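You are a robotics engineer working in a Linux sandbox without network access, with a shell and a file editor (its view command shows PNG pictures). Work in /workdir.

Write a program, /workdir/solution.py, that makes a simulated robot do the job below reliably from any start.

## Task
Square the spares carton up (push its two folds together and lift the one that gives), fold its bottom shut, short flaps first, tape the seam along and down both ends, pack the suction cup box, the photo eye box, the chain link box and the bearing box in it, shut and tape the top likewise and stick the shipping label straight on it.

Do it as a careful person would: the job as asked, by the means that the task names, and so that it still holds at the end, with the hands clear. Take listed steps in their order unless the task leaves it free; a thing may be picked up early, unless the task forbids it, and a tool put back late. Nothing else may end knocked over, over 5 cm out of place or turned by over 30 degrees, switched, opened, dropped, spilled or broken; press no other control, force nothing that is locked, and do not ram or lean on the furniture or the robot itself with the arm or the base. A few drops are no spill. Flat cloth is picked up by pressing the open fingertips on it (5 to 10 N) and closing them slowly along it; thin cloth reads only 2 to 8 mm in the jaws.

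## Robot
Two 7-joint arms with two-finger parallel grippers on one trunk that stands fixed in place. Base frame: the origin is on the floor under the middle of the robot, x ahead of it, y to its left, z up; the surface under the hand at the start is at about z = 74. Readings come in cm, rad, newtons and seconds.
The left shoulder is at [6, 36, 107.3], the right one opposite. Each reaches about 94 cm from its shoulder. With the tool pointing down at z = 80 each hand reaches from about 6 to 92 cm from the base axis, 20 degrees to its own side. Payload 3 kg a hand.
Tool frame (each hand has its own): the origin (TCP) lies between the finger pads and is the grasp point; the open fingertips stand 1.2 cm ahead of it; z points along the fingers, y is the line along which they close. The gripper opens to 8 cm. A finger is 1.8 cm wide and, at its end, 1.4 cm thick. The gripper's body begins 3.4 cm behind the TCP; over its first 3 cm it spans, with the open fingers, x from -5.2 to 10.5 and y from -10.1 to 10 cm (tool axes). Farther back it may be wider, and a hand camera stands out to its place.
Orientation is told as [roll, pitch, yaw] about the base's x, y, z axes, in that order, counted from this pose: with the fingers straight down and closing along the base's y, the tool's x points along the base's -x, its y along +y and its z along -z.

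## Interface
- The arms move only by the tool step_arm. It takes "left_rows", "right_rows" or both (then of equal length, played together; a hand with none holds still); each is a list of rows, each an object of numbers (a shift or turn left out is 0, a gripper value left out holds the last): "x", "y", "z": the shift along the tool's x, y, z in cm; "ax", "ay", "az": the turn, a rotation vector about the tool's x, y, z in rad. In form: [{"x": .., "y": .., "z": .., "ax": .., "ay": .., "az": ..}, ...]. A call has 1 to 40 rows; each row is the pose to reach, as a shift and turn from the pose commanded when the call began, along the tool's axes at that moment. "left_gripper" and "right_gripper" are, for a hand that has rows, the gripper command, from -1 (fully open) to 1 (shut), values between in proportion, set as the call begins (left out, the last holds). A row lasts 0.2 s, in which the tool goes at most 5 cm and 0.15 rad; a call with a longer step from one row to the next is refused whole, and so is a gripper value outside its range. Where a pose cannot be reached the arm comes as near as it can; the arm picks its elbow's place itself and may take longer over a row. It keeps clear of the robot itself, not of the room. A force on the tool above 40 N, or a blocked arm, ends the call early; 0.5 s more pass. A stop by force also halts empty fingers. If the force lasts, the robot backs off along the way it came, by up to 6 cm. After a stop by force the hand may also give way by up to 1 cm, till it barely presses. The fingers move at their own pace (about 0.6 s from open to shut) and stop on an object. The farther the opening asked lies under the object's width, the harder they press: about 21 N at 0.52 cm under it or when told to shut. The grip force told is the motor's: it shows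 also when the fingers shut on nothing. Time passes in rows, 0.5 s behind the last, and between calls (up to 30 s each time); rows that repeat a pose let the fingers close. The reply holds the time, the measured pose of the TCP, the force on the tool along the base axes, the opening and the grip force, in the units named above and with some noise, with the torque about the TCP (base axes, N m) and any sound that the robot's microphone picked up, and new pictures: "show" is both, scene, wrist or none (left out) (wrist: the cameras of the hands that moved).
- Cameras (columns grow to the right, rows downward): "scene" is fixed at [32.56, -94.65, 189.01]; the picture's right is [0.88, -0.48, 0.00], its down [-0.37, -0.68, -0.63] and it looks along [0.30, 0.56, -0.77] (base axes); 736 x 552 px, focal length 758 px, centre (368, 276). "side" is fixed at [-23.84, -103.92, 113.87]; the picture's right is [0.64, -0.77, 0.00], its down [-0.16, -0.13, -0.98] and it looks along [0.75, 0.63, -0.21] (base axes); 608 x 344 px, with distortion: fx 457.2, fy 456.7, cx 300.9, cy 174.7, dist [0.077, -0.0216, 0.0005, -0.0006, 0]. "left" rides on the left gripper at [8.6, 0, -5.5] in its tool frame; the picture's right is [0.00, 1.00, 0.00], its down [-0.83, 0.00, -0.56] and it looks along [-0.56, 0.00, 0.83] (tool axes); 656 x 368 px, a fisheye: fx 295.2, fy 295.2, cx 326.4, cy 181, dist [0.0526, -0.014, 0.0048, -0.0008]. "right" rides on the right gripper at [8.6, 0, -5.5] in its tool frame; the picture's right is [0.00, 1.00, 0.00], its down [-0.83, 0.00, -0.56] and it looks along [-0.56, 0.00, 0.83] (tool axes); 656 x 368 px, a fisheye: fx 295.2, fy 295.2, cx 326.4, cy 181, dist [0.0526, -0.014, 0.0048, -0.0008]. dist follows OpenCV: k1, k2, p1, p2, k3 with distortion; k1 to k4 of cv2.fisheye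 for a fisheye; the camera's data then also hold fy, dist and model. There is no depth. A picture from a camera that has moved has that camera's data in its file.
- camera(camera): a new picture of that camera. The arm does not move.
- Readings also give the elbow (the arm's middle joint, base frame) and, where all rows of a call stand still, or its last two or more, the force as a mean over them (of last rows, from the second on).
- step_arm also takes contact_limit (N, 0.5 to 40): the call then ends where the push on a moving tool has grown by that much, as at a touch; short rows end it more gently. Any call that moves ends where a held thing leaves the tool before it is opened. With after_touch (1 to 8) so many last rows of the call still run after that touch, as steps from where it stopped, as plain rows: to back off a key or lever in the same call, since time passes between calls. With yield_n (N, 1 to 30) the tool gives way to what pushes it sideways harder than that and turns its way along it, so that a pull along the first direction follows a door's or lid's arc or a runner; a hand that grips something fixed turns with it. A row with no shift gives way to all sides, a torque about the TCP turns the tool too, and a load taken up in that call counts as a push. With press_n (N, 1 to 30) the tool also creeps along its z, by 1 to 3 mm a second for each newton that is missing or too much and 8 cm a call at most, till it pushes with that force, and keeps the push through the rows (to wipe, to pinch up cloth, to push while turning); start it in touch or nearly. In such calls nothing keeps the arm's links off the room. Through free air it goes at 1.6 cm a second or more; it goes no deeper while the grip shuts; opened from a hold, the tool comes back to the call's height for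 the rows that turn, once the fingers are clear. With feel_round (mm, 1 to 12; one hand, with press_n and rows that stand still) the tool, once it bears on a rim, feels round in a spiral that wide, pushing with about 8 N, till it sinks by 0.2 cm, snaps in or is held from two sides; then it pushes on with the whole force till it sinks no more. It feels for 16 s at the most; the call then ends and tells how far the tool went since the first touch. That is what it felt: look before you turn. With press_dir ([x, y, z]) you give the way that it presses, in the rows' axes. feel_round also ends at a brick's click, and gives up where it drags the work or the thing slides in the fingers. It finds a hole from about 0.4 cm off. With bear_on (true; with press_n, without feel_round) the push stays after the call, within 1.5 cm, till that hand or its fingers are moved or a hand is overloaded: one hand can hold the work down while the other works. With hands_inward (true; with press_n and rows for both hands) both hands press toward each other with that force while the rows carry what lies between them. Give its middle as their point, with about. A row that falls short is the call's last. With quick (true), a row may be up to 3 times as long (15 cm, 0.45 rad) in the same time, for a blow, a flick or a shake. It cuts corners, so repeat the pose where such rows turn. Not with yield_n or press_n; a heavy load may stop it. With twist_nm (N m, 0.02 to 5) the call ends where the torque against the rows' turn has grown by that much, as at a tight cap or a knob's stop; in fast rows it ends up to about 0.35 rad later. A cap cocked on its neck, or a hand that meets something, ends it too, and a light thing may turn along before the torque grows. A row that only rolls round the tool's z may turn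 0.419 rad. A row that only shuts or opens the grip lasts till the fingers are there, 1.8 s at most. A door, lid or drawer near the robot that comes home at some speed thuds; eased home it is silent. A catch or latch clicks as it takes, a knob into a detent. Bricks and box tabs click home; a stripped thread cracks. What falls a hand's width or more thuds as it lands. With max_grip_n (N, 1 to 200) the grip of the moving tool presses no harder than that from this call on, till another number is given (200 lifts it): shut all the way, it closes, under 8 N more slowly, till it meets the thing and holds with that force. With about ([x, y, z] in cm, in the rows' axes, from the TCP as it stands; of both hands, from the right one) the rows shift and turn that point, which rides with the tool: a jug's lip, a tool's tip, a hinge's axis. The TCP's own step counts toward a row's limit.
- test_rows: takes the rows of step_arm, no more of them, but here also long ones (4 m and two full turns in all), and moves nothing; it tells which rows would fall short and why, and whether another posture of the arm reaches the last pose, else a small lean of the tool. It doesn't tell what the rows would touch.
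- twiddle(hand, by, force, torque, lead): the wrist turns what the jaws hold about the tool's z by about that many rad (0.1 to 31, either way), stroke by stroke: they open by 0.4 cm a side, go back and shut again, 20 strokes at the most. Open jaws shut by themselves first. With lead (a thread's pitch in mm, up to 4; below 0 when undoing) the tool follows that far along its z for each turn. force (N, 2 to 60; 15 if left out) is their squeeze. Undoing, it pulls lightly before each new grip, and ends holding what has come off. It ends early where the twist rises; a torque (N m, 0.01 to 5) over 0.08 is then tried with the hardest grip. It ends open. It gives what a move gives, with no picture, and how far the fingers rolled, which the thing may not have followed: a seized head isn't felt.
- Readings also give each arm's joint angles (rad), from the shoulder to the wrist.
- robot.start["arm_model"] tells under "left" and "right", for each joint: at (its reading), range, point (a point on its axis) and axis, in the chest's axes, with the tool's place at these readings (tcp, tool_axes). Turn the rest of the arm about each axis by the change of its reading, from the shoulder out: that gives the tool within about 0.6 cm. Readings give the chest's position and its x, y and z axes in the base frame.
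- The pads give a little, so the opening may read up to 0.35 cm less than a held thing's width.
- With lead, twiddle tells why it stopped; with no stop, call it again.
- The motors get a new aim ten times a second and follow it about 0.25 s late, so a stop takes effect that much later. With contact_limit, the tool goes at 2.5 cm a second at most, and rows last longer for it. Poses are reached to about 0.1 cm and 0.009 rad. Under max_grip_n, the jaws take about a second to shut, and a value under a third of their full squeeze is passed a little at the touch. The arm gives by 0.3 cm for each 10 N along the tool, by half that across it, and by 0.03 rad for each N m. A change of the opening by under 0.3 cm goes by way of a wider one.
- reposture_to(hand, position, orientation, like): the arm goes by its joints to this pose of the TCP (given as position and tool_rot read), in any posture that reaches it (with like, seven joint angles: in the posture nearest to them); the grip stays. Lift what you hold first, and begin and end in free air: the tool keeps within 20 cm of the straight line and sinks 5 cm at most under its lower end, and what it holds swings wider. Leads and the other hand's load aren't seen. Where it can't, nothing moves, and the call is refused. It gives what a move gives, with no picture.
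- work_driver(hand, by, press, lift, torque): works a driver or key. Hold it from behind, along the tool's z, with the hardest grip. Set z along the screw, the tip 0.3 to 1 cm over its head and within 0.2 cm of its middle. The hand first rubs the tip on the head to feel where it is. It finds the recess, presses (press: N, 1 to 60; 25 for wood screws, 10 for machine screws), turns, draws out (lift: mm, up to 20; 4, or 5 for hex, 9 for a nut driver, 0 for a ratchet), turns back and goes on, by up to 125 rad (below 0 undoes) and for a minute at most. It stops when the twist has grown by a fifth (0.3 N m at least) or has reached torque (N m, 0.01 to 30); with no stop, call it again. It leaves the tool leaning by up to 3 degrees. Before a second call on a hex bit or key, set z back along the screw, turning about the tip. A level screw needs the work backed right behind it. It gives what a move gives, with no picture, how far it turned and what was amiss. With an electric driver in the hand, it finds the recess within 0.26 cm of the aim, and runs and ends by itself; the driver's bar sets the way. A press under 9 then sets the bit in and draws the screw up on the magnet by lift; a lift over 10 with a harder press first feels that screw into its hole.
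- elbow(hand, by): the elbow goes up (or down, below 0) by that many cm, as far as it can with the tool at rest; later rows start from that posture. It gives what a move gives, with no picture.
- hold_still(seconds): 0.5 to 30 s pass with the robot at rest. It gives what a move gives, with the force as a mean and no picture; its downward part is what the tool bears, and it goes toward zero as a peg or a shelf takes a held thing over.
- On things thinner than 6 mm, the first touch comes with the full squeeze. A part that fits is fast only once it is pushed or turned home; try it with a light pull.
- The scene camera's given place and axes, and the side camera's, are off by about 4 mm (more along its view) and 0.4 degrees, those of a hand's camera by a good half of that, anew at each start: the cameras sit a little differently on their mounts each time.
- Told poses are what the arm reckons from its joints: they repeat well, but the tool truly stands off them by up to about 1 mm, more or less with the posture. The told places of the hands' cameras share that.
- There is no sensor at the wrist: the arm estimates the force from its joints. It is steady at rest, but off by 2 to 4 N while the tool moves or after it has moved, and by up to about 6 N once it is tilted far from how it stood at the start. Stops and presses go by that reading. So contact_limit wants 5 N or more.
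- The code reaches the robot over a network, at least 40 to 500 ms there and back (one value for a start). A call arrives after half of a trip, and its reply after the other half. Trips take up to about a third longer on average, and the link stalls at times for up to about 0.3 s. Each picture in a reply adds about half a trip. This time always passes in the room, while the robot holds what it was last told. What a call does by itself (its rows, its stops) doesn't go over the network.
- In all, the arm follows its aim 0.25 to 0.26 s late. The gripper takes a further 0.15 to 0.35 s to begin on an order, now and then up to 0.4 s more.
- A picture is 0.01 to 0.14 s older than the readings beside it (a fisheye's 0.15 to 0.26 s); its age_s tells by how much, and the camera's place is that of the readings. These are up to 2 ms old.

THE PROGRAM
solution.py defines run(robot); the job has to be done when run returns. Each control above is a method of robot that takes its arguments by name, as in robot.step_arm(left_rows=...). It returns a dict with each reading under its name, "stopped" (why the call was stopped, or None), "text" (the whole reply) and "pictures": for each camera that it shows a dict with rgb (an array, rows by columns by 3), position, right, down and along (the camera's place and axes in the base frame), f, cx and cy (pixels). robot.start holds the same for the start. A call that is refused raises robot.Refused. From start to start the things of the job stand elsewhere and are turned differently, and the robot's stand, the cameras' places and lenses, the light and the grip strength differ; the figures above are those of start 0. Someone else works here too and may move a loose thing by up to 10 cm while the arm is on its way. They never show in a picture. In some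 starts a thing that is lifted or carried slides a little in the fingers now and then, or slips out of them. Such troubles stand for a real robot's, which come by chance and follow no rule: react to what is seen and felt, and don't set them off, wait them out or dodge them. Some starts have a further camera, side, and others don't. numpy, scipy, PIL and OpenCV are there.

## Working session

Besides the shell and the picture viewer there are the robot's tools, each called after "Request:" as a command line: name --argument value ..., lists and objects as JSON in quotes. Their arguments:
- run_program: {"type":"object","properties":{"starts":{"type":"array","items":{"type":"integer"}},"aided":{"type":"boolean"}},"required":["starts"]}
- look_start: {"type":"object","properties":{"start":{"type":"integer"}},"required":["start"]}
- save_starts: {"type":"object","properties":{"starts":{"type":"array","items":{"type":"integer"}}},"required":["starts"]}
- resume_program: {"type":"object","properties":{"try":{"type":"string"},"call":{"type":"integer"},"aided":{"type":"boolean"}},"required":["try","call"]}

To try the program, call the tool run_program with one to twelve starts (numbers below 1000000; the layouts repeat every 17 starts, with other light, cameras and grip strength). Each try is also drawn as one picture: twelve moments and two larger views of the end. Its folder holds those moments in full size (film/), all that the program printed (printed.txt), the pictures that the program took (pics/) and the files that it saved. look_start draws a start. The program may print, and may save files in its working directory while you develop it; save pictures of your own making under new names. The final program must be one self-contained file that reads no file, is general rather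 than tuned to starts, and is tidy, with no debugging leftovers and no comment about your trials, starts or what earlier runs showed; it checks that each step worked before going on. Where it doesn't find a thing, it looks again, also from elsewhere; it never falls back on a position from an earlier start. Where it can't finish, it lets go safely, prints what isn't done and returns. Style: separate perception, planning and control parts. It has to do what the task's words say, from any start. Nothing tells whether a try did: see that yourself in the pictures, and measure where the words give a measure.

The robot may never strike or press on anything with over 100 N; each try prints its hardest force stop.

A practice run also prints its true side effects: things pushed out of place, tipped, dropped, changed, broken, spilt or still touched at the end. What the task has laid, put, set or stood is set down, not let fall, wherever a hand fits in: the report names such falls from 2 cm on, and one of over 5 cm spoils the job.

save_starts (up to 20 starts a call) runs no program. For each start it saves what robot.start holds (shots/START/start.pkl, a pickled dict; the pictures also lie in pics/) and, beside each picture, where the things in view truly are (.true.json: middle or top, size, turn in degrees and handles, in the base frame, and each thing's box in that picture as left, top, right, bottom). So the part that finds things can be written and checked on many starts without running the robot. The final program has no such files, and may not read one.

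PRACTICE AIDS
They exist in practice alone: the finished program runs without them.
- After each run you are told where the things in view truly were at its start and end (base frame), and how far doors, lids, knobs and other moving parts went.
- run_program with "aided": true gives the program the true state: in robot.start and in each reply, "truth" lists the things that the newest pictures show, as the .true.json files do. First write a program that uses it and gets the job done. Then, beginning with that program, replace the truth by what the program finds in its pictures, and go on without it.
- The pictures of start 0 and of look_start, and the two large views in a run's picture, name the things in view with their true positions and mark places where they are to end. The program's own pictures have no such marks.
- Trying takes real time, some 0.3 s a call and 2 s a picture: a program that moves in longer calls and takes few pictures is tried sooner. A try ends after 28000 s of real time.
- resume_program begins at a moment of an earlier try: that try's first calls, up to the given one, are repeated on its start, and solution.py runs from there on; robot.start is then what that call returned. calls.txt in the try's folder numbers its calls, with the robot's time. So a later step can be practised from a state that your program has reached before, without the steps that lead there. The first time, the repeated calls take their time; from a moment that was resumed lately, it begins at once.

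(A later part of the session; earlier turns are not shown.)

View /workdir/pics/sheet0.png

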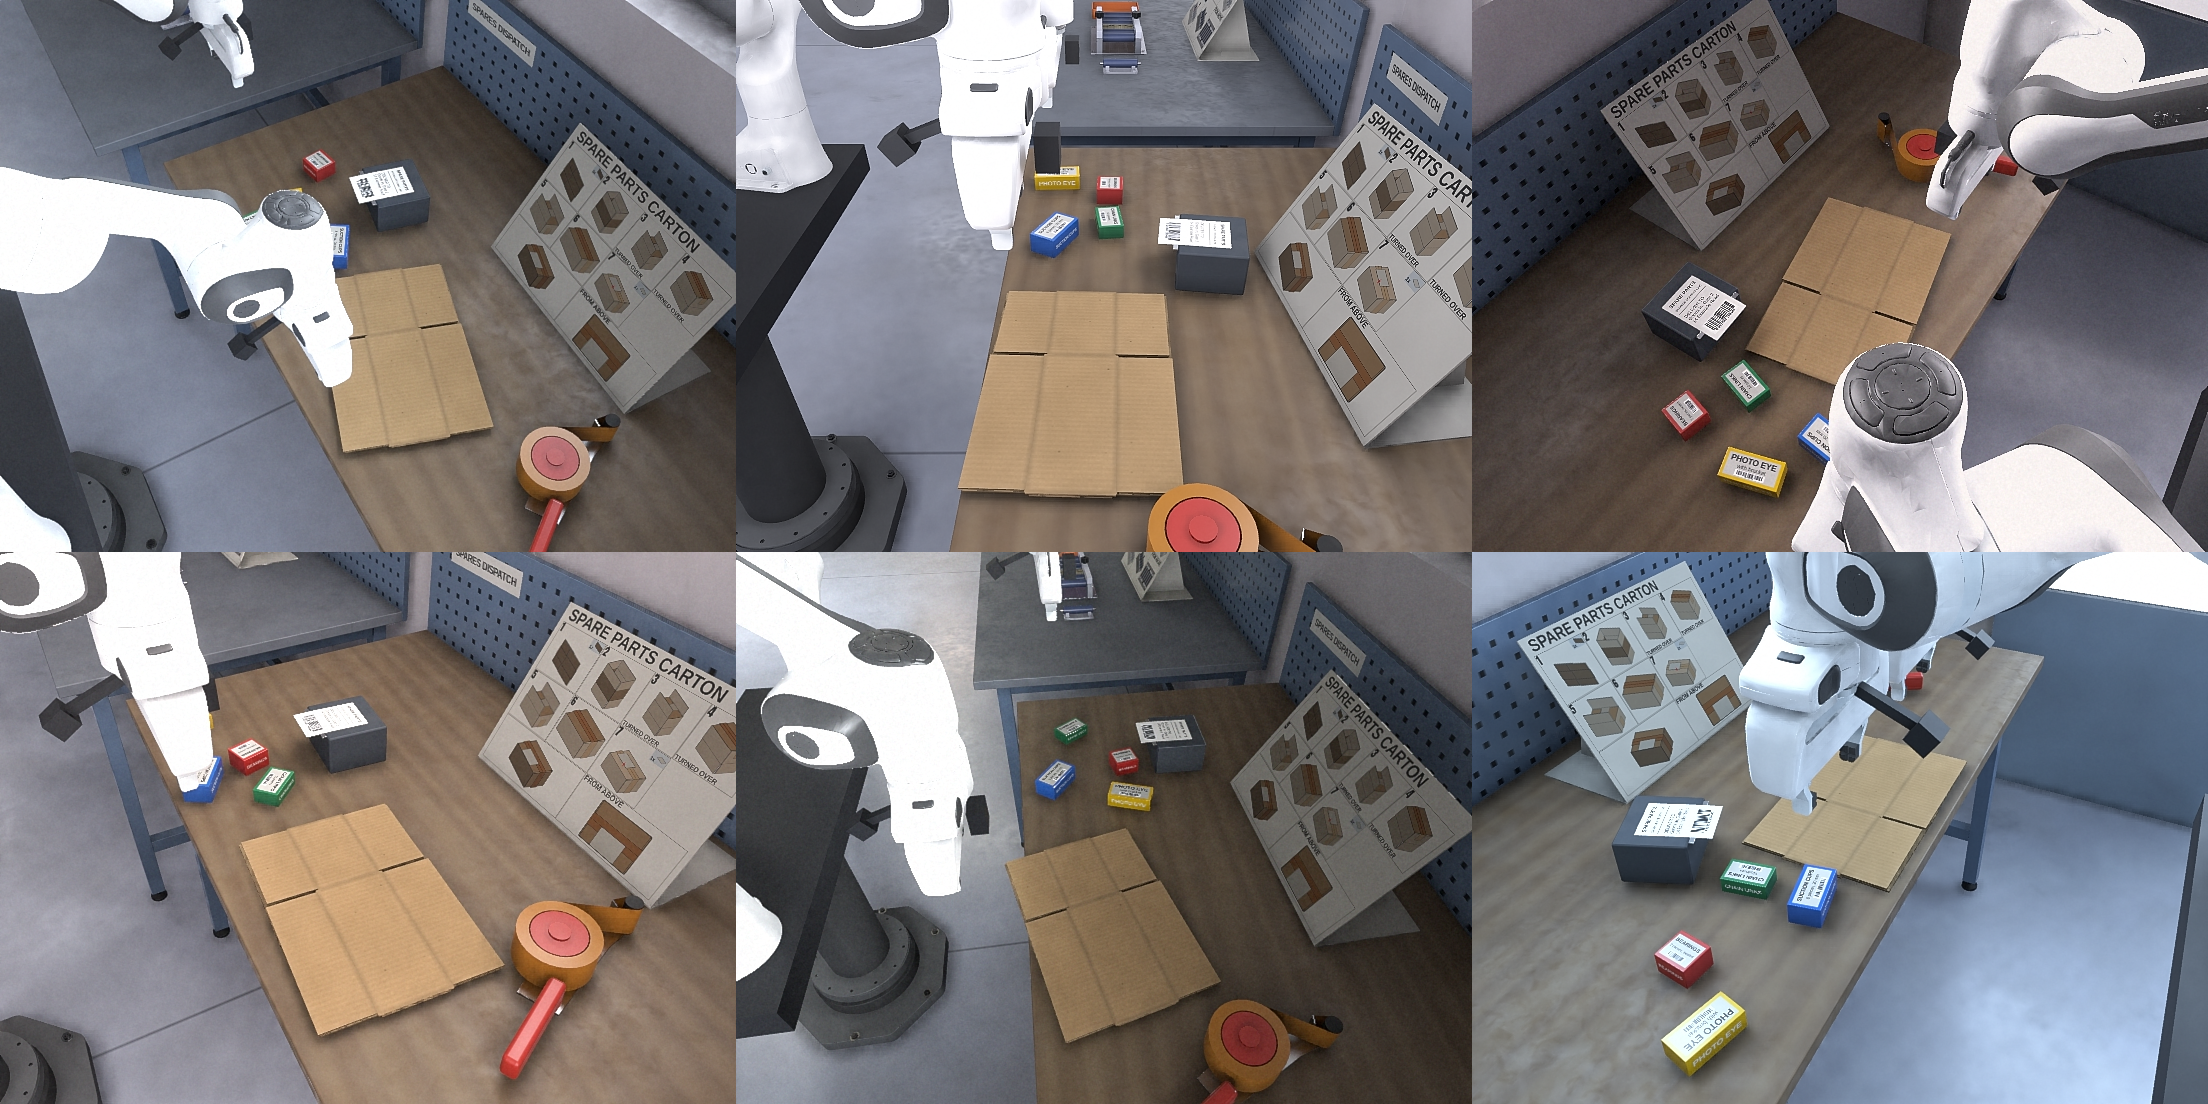

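View /workdir/pics/sheet1.png

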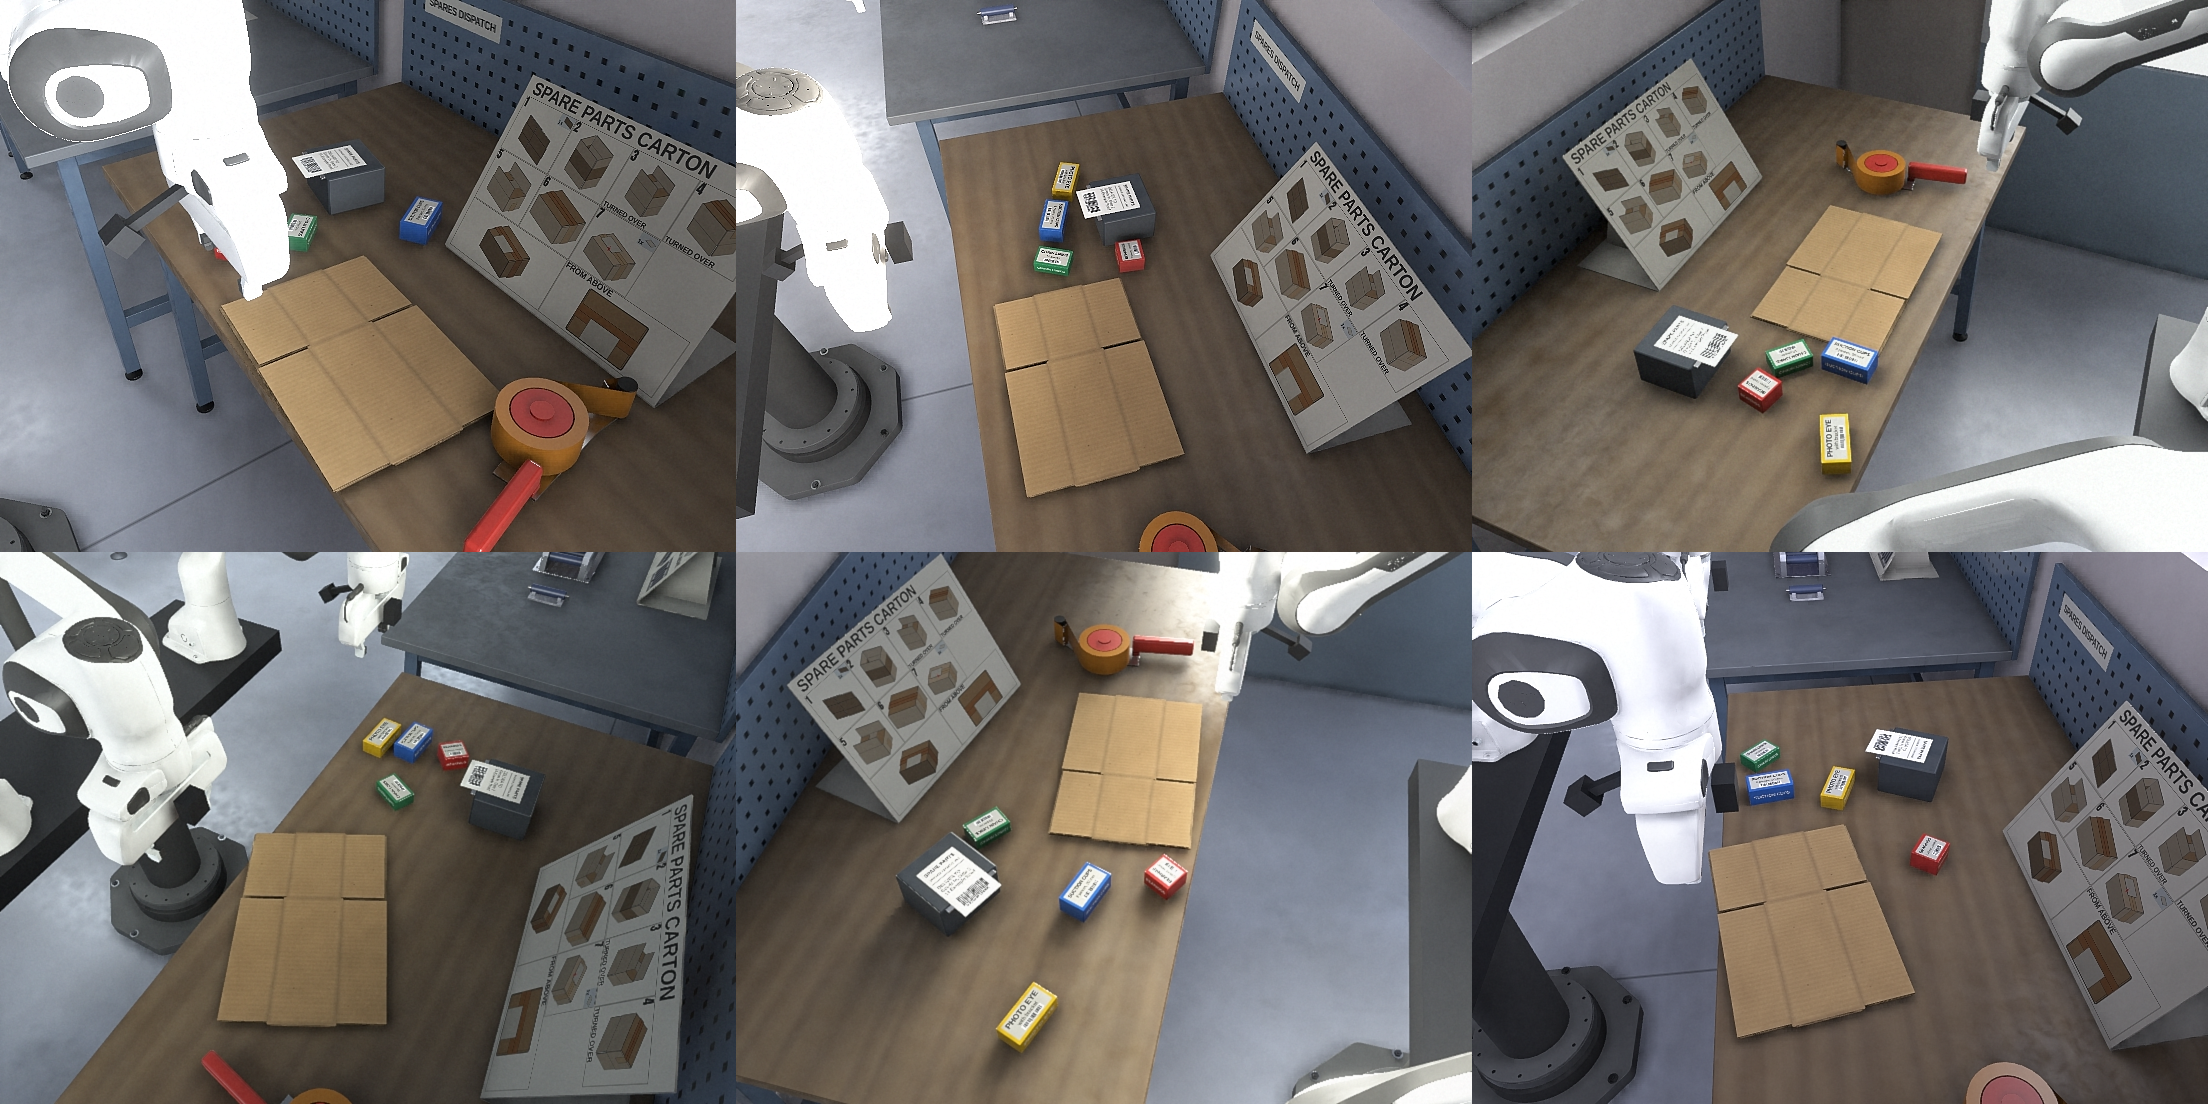

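View /workdir/pics/sheet2.png

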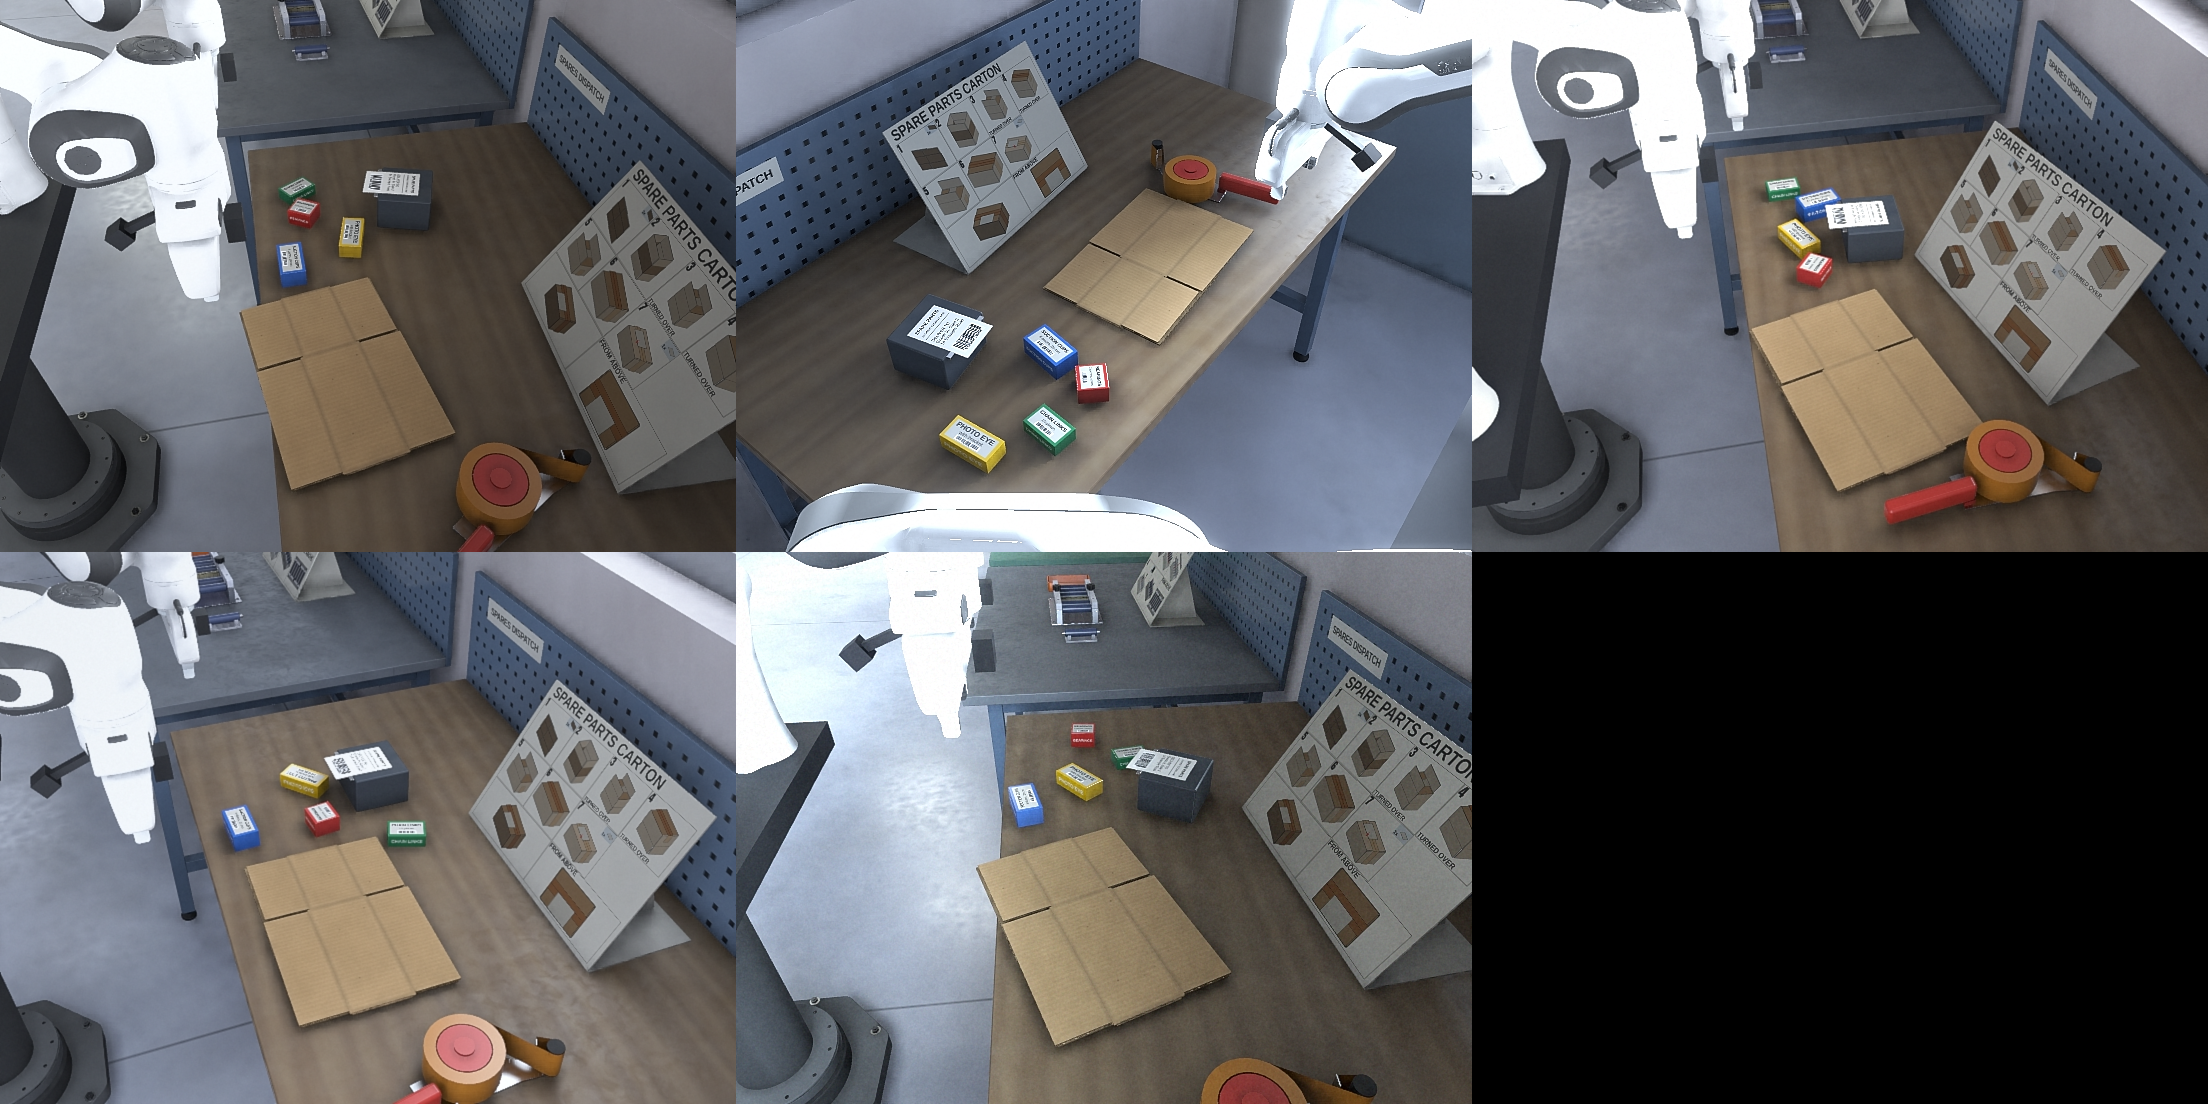

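```bash
cd /workdir && pip list 2>/dev/null; which gcc g++ cc; python3 -c "
import json
names=set()
for s in range(17):
    for c in ['scene','left','right','side']:
        for t in json.load(open(f'shots/{s}/pics/000_{c}.true.json'))['things']:
            names.add(t['name'])
print(names)
"
mkdir -p dev && cat > dev/base.py <<'EOF'
import numpy as np, cv2, json, pickle, time
from scipy.spatial.transform import Rotation as Rot, Slerp

DOWN = np.diag([-1.0, 1.0, -1.0])

def rot_of(rpy):
    return Rot.from_euler('xyz', rpy).as_matrix() @ DOWN

def rpy_of(R):
    return Rot.from_matrix(R @ DOWN.T).as_euler('xyz')

def unit(v):
    v = np.asarray(v, float); return v / np.linalg.norm(v)

def frame(z, x):
    z = unit(z); x = np.asarray(x, float); x = unit(x - z * (x @ z))
    return np.column_stack([x, np.cross(z, x), z])

def Rz(a): return Rot.from_rotvec([0, 0, a]).as_matrix()
def Rx(a): return Rot.from_rotvec([a, 0, 0]).as_matrix()
def Ry(a): return Rot.from_rotvec([0, a, 0]).as_matrix()
rad = np.radians

class Bot:
    def __init__(s, robot):
        s.r = robot; s.last = robot.start
        s.cmd = {h: s.pose(h) for h in ('left', 'right')}
        s.n = 0
    def pose(s, h):
        return np.array(s.last[h + '_position'], float), rot_of(s.last[h + '_tool_rot'])
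    def go(s, left=None, right=None, v=4.0, w=0.14, **kw):
        tg = {h: t for h, t in (('left', left), ('right', right)) if t is not None}
        n = 1
        for h, (p, R) in tg.items():
            p0, R0 = s.cmd[h]
            n = max(n, np.linalg.norm(np.array(p) - p0) / v, Rot.from_matrix(R0.T @ R).magnitude() / w)
        n = int(np.ceil(n))
        path = {}
        for h, (p, R) in tg.items():
            p0, R0 = s.cmd[h]; rv = Rot.from_matrix(R0.T @ R).as_rotvec()
            path[h] = [(p0 + (np.array(p) - p0) * k / n, R0 @ Rot.from_rotvec(rv * k / n).as_matrix()) for k in range(1, n + 1)]
        return s.play(path, **kw)
    def play(s, path, **kw):
        n = len(next(iter(path.values())))
        for i in range(0, n, 40):
            a = dict(kw)
            if i + 40 < n: a.pop('show', None)
            for h, ps in path.items():
                p0, R0 = s.cmd[h]; rows = []
                for p, R in ps[i:i + 40]:
                    d = R0.T @ (p - p0); r = Rot.from_matrix(R0.T @ R).as_rotvec()
                    rows.append(dict(zip(('x', 'y', 'z', 'ax', 'ay', 'az'), map(float, np.r_[d, r]))))
                a[h + '_rows'] = rows
            s.last = s.r.step_arm(**a)
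            for h, ps in path.items():
                s.cmd[h] = ps[min(i + 39, n - 1)]
            if s.last['stopped']:
                print('STOPPED', s.last['stopped'])
                for h in path: s.cmd[h] = s.pose(h)
                break
        return s.last
EOF
cat dev/base.py > solution.py; cat >> solution.py <<'EOF'

def cam_pose(eye, target, up_hint):
    along = unit(np.array(target, float) - eye)
    right = unit(np.cross(along, up_hint)); down = np.cross(along, right)
    C = np.column_stack([right, down, along])
    Ct = np.column_stack([[0, 1, 0], unit([-0.828, 0, -0.561]), unit([-0.561, 0, 0.828])])
    R = C @ Ct.T
    return np.array(eye, float) - R @ [8.6, 0, -5.5], R

def run(robot):
    b = Bot(robot)
    print([a for a in dir(robot) if not a.startswith('_')])
    def look(h, eye, tgt, up=(0, 0, -1)):
        r = b.go(**{h: cam_pose(eye, tgt, up)}, show='wrist')
        print(r['text']); print([ (t['name']) for t in r.get('truth', [])])
    look('right', (78, -40, 108), (103, -42, 86))
    look('right', (88, -48, 100), (103, -48, 86))
    look('right', (88, -35, 100), (103, -35, 86))
    look('right', (70, -62, 105), (77, -64, 76), (-1, 0, 0))
    look('right', (76, -64, 99), (77, -64, 76), (-1, 0, 0))
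    look('left', (72, 3, 95), (88, 1, 80))
    r = robot.camera(camera='scene'); print(r['text'])
EOF
```

```text
{'photo eye box', 'spares carton', 'spares carton right bottom flap', 'spares carton back bottom flap', 'spares carton right wall', 'spares carton left top flap', 'chain link box', 'spares carton back wall', 'spares carton front top flap', 'spares carton front bottom flap', 'spares carton right top flap', 'spares carton back top flap', 'spares carton left wall', 'bearing box', 'spares carton inside', 'shipping label', 'label feeder', 'suction cup box', 'spares carton left bottom flap'}which: no gcc in (/usr/local/sbin:/usr/local/bin:/usr/sbin:/usr/bin:/sbin:/bin)
which: no g++ in (/usr/local/sbin:/usr/local/bin:/usr/sbin:/usr/bin:/sbin:/bin)
which: no cc in (/usr/local/sbin:/usr/local/bin:/usr/sbin:/usr/bin:/sbin:/bin)
```

Request:
run_program --starts '[0]' --aided true

```text
start 0: the program ran to its end; ended at 14 s after 7 calls; force stops 0; side effects: none; picture: runs/002_start0/film.png
truly, at the start (base frame, cm): spares carton middle [76.4, -23.7, 74.2], turned -109.0 degrees; suction cup box middle [75.5, -4.4, 75.8], turned -122.0 degrees; spares carton inside top [72.2, -22.2, 81.8], turned -109.0 degrees; photo eye box middle [72.8, 9.1, 75.5], turned 73.0 degrees; chain link box middle [63.3, 9.3, 75.3], turned 4.0 degrees; bearing box middle [83.1, 18.2, 75.7], turned -81.0 degrees; shipping label middle [89.0, 1.3, 81.5], turned -103.0 degrees; spares carton back bottom flap middle [63.1, -35.0, 75.1], turned to 0.0 degrees (shut 90.0, open 0.0); spares carton right bottom flap middle [62.4, -38.4, 74.4], turned to -0.0 degrees (shut 90.0, open 0.0); spares carton back wall middle [71.5, -37.9, 75.1], turned to 178.0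 degrees (shut 90.0, open 0.0); spares carton right wall middle [70.4, -41.2, 74.4], turned to 2.0 degrees (shut 90.0, open 0.0); spares carton front bottom flap middle [68.0, -20.8, 74.2], turned to 0.0 degrees (shut 90.0, open 0.0); spares carton left bottom flap middle [69.5, -17.6, 74.8], turned to 0.0 degrees (shut 90.0, open 0.0); spares carton right top flap middle [78.4, -43.9, 74.4], turned to -0.0 degrees (shut 90.0, open 0.0); spares carton back top flap middle [79.9, -40.7, 75.1], turned to 0.0 degrees (shut 90.0, open 0.0); spares carton left wall middle [77.5, -20.4, 74.8], turned to 2.0 degrees (shut 90.0, open 0.0)
truly, at the end (base frame, cm): spares carton middle [76.4, -23.7, 74.2], turned -109.0 degrees; suction cup box middle [75.5, -4.4, 75.8], turned -122.0 degrees; spares carton inside top [72.2, -22.2, 81.8], turned -109.0 degrees; photo eye box middle [72.8, 9.1, 75.5], turned 73.0 degrees; chain link box middle [63.3, 9.3, 75.3], turned 4.0 degrees; bearing box middle [83.1, 18.2, 75.7], turned -81.0 degrees; shipping label middle [89.0, 1.3, 81.5], turned -103.0 degrees; label feeder middle [91.6, 0.7, 77.7], turned -103.0 degrees; red tape gun middle [81.0, -65.5, 76.9], turned 33.0 degrees; spares carton left wall middle [77.5, -20.4, 74.8], turned to 2.0 degrees (shut 90.0, open 0.0); spares carton left bottom flap middle [69.5, -17.6, 74.8], turned to 0.0 degrees (shut 90.0, open 0.0); spares carton right top flap middle [78.4, -43.9, 74.4], turned to -0.0 degrees (shut 90.0, open 0.0); spares carton right wall middle [70.4, -41.2, 74.4], turned to 2.0 degrees (shut 90.0, open 0.0); spares carton left top flap middle [85.6, -23.1, 74.8], turned to 0.0 degrees (shut 90.0, open 0.0); spares carton back top flap middle [79.9, -40.7, 75.1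], turned to 0.0 degrees (shut 90.0, open 0.0); spares carton front bottom flap middle [68.0, -20.8, 74.2], turned to 0.0 degrees (shut 90.0, open 0.0)
truly, parts that move: spares carton back bottom flap turns from 90 (shut) to 0 (open) degrees: 0 at the start, 0 to 0 on the way, 0 at the end; spares carton right bottom flap turns from 90 (shut) to 0 (open) degrees: -0 at the start, -0 to -0 on the way, -0 at the end; spares carton back wall turns from 90 (shut) to 0 (open) degrees: 178 at the start, 178 to 178 on the way, 178 at the end; spares carton right wall turns from 90 (shut) to 0 (open) degrees: 2 at the start, 2 to 2 on the way, 2 at the end; spares carton front bottom flap turns from 90 (shut) to 0 (open) degrees: 0 at the start, 0 to 0 on the way, 0 at the end; spares carton left bottom flap turns from 90 (shut) to 0 (open) degrees: 0 at the start, 0 to 0 on the way, 0 at the end; spares carton right top flap turns from 90 (shut) to 0 (open) degrees: -0 at the start, -0 to -0 on the way, -0 at the end; spares carton back top flap turns from 90 (shut) to 0 (open) degrees: 0 at the start, 0 to 0 on the way, 0 at the end
 right bottom flap', 'spares carton back top flap', 'spares carton back bottom flap', 'label feeder']
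clock: 10.7
left_position: [66.62, 19.03, 106.87]
left_tool_rot: [0.0, 0.0, 0.0]
left_force: [2.4, 0.0, 0.1]
left_moment: [0.13, 0.18, 0.04]
left_finger_gap: 7.99
left_grasp_force: 0.1
left_joint angles: [0.182, 0.25, 0.101, 1.747, -0.028, 1.147, 0.291]
left_elbow: [21.4, 32.29, 135.9]
right_position: [70.91, -61.47, 96.64]
right_tool_rot: [-0.016, 0.485, -0.063]
right_force: [-0.5, 1.4, -2.3]
right_moment: [-0.1, 0.15, 0.25]
right_finger_gap: 7.99
right_grasp_force: 0.0
right_joint angles: [-0.297, 1.187, -0.12, 0.412, -0.049, 2.005, -0.319]
right_elbow: [36.72, -46.4, 111.6]
right hand out of reach, approached as far as the arm can: row 3 (row 3: the arm is stretched; short by 1.6 cm and 0.035 rad)
right joints allow a turn about the tool's z of: [2.443, -3.316]
chest position: [-0.01, 0.01, 107.31]
chest axes: [[1.0, 0.0, 0.0], [0.0, 1.0, 0.0], [0.0, 0.0, 1.0]]
['spares carton', 'suction cup box', 'spares carton inside', 'photo eye box', 'chain link box', 'bearing box', 'shipping label', 'red tape gun', 'spares carton right top flap', 'spares carton right wall', 'spares carton back top flap', 'spares carton back wall', 'spares carton right bottom flap', 'spares carton back bottom flap', 'label feeder', 'spares carton front top flap']
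clock: 13.7
left_position: [81.54, 1.9, 91.58]
left_tool_rot: [-0.002, -0.225, -0.118]
left_force: [2.3, -0.1, 0.6]
left_moment: [0.05, 0.25, -0.12]
left_finger_gap: 7.99
left_grasp_force: 0.1
left_joint angles: [0.387, 1.021, 0.091, 0.941, -0.175, 0.972, 0.391]
left_elbow: [34.59, 23.5, 116.79]
right_position: [70.86, -61.47, 96.71]
right_tool_rot: [-0.016, 0.487, -0.063]
right_force: [0.1, 0.8, 0.4]
right_moment: [-0.08, 0.12, 0.12]
right_finger_gap: 7.99
right_grasp_force: 0.1
right_joint angles: [-0.295, 1.176, -0.12, 0.428, -0.049, 2.0, -0.319]
right_elbow: [36.62, -46.3, 111.9]
left joints allow a turn about the tool's z of: [4.189, -1.92]
chest position: [-0.01, 0.01, 107.31]
chest axes: [[1.0, 0.0, 0.0], [0.0, 1.0, 0.0], [0.0, 0.0, 1.0]]
['spares carton', 'suction cup box', 'spares carton inside', 'photo eye box', 'chain link box', 'bearing box', 'shipping label', 'label feeder', 'red tape gun', 'spares carton left wall', 'spares carton left bottom flap', 'spares carton right top flap', 'spares carton right wall', 'spares carton left top flap', 'spares carton back top flap', 'spares carton front bottom flap']
taken
```

```bash
cd /workdir && ls -R runs/002_start0 | head -70; head -3 runs/002_start0/printed.txt; grep -h -E "reach|STOP" runs/002_start0/printed.txt; cat runs/002_start0/calls.txt | cut -c1-200; grep -h -o '{"name": "red tape gun[^}]*}' runs/002_start0/pics/*.json | head -2; python3 -c "
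import importlib.metadata as m
print(sorted((d.metadata['Name'],d.version) for d in m.distributions()))"
```

```text
runs/002_start0:
calls.txt
film
film.png
pics
printed.txt
solution.py

runs/002_start0/film:
00_0s.png
01_0s.png
02_6s.png
03_6s.png
04_6s.png
05_14s.png
06_14s.png
07_14s.png
08_14s.png
09_14s.png
10_14s.png
11_14s.png

runs/002_start0/pics:
000_left.json
000_left.png
000_right.json
000_right.png
000_scene.json
000_scene.png
000_side.json
000_side.png
001_right.json
001_right.png
002_right.json
002_right.png
003_right.json
003_right.png
005_right.json
005_right.png
006_right.json
006_right.png
007_left.json
007_left.png
009_scene.json
009_scene.png
['Refused', 'start']
clock: 2.7
left_position: [66.65, 19.06, 106.86]
right hand out of reach, approached as far as the arm can: row 2 (row 2: the arm is stretched; short by 3.8 cm and 0.017 rad)
right hand out of reach, approached as far as the arm can: row 3 (row 3: the arm is stretched; short by 1.1 cm and 0.0 rad)
right hand out of reach, approached as far as the arm can: row 3 (row 3: the arm is stretched; short by 1.6 cm and 0.035 rad)
1 2.7 s step_arm
2 4.4 s step_arm
3 6.0 s step_arm
4 9.0 s step_arm
5 10.7 s step_arm
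6 13.7 s step_arm
7 14.1 s camera
[('PyOpenGL', '3.1.10'), ('absl-py', '2.2.2'), ('etils', '1.12.0'), ('fsspec', '2024.12.0'), ('glfw', '2.10.0'), ('importlib_resources', '6.4.4'), ('mujoco', '3.10.0'), ('numpy', '2.3.5'), ('opencv-python-headless', '4.12.0.88'), ('pillow', '12.3.0'), ('scipy', '1.16.1'), ('typing_extensions', '4.15.0'), ('zipp', '3.21.0')]
```

View /workdir/runs/002_start0/film.png

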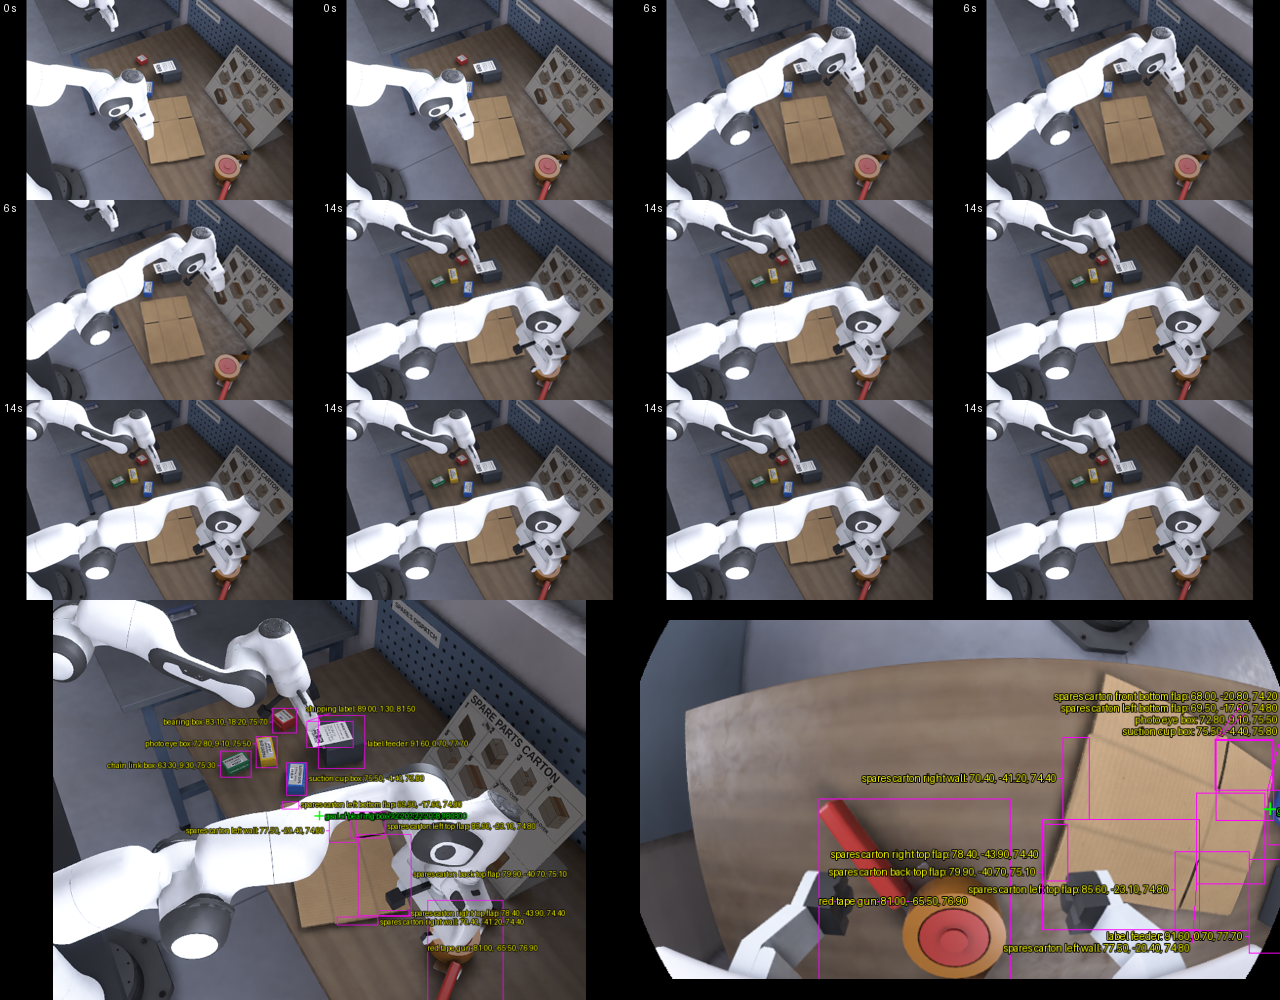

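```bash
cd /workdir && cat > dev/mont.py <<'EOF'
import sys
from PIL import Image, ImageDraw
# usage: mont.py out cols scale [rot] files...
out, cols, sc = sys.argv[1], int(sys.argv[2]), float(sys.argv[3])
fs = sys.argv[4:]
rot = False
if fs[0] == 'rot': rot = True; fs = fs[1:]
ims = []
for f in fs:
    crop = None
    if '@' in f:
        f, c = f.split('@'); crop = tuple(map(int, c.split(',')))
    im = Image.open(f).convert('RGB')
    if crop: im = im.crop(crop)
    if rot and ('left' in f or 'right' in f): im = im.rotate(180)
    im = im.resize((int(im.width * sc), int(im.height * sc)), Image.LANCZOS)
    ImageDraw.Draw(im).text((2, 2), f.split('/')[-1][:-4], fill=(255, 255, 0))
    ims.append(im)
w = max(i.width for i in ims)
rows = [ims[i:i + cols] for i in range(0, len(ims), cols)]
hs = [max(i.height for i in r) for r in rows]
W = Image.new('RGB', (w * min(cols, len(ims)), sum(hs)))
y = 0
for r, h in zip(rows, hs):
    for k, im in enumerate(r): W.paste(im, (k * w, y))
    y += h
W.save(out)
EOF
P=runs/002_start0/pics; python3 dev/mont.py pics/m.png 2 1.5 rot $P/001_right.png $P/002_right.png $P/003_right.png $P/007_left.png
```

```text
(no output)
```

View /workdir/pics/m.png

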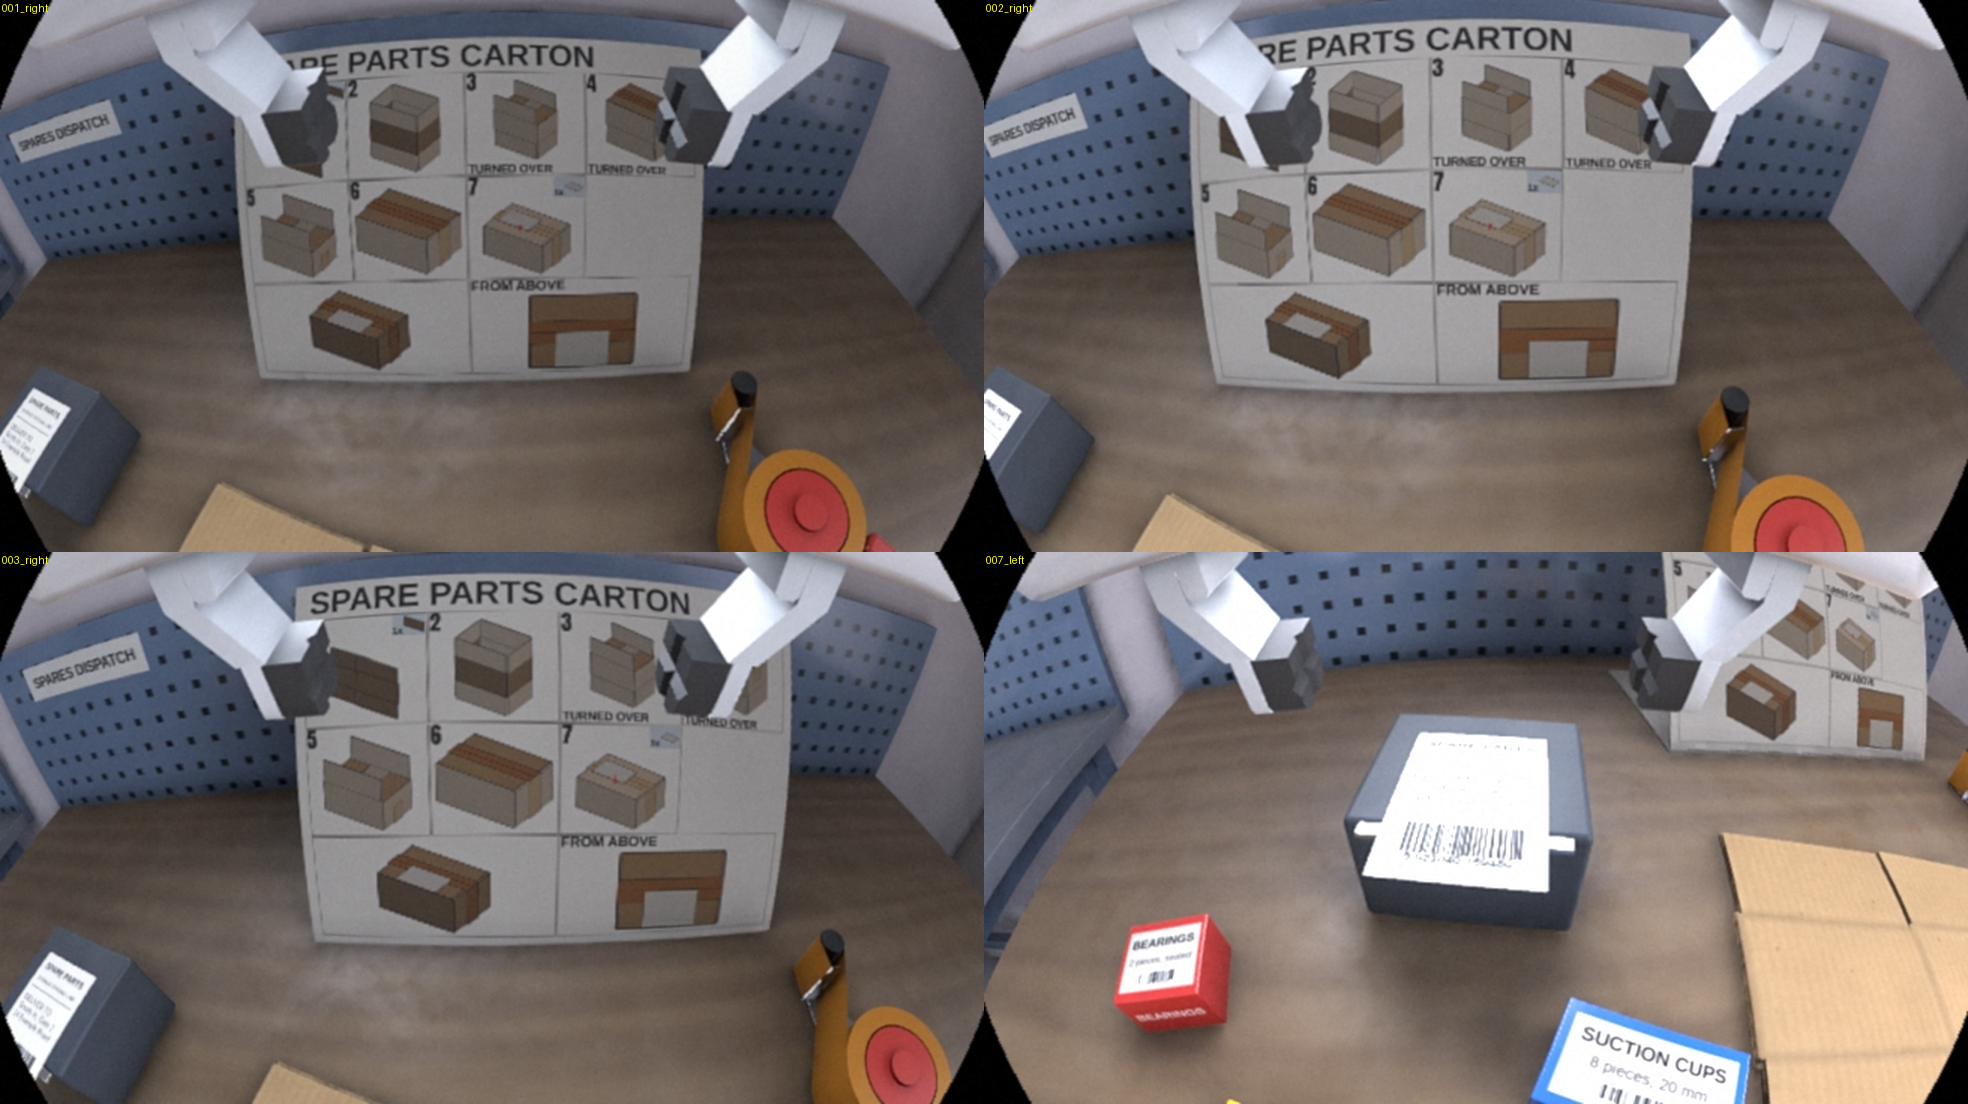

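```bash
cd /workdir && cat >> dev/base.py <<'EOF'

CT = np.column_stack([[0, 1, 0], unit([-0.828, 0, -0.561]), unit([-0.561, 0, 0.828])])
def cam_pose(eye, target, up_hint):
    along = unit(np.array(target, float) - eye)
    right = unit(np.cross(along, up_hint)); down = np.cross(along, right)
    R = np.column_stack([right, down, along]) @ CT.T
    return np.array(eye, float) - R @ [8.6, 0, -5.5], R

def thing(r, name):
    for t in r.get('truth') or []:
        if t['name'] == name: return t
EOF
cat dev/base.py > solution.py; cat >> solution.py <<'EOF'

def run(robot):
    b = Bot(robot); log = []
    def look(h, eye, tgt, up=(0, 0, -1)):
        r = b.go(**{h: cam_pose(np.array(eye,float), tgt, up)}, show='both'); log.append(r)
        print([l for l in r['text'].split('\n') if 'reach' in l], r[h+'_position'])
        return r
    r = look('right', (55, -55, 112), (75, -62, 74))
    g = thing(r, 'red tape gun'); print(g)
    c = np.array(g['centre']); Y = Rz(rad(g['yaw']))
    P = lambda *v: c + Y @ v
    look('right', P(-8, 0, 26), P(0, 0, 0), (-1, 0, 0))
    look('right', P(2, 2, 20), P(10, 2, 0), (-1, 0, 0))
    look('right', P(6, 4, 17), P(11, 4, 0), (-1, 0, 0))
    look('right', P(0, 17, 18), P(10, 4, 0))
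    look('right', P(1, 16, 9), P(10, 4, 0))
    look('right', P(7, 19, 8), P(10, 4, 0))
    look('right', P(-8, 19, 9), P(-4, 0, 0))
    look('right', P(-22, 15, 12), P(-8, 0, 0))
    look('right', P(-29, 0, 9), P(-8, 0, 0))
    look('right', P(-18, -16, 12), P(-4, 0, 0))
    look('right', P(-8, -18, 12), P(4, 0, 0))
    pickle.dump(log, open('log.pkl', 'wb'))
EOF
```

```text
(no output)
```

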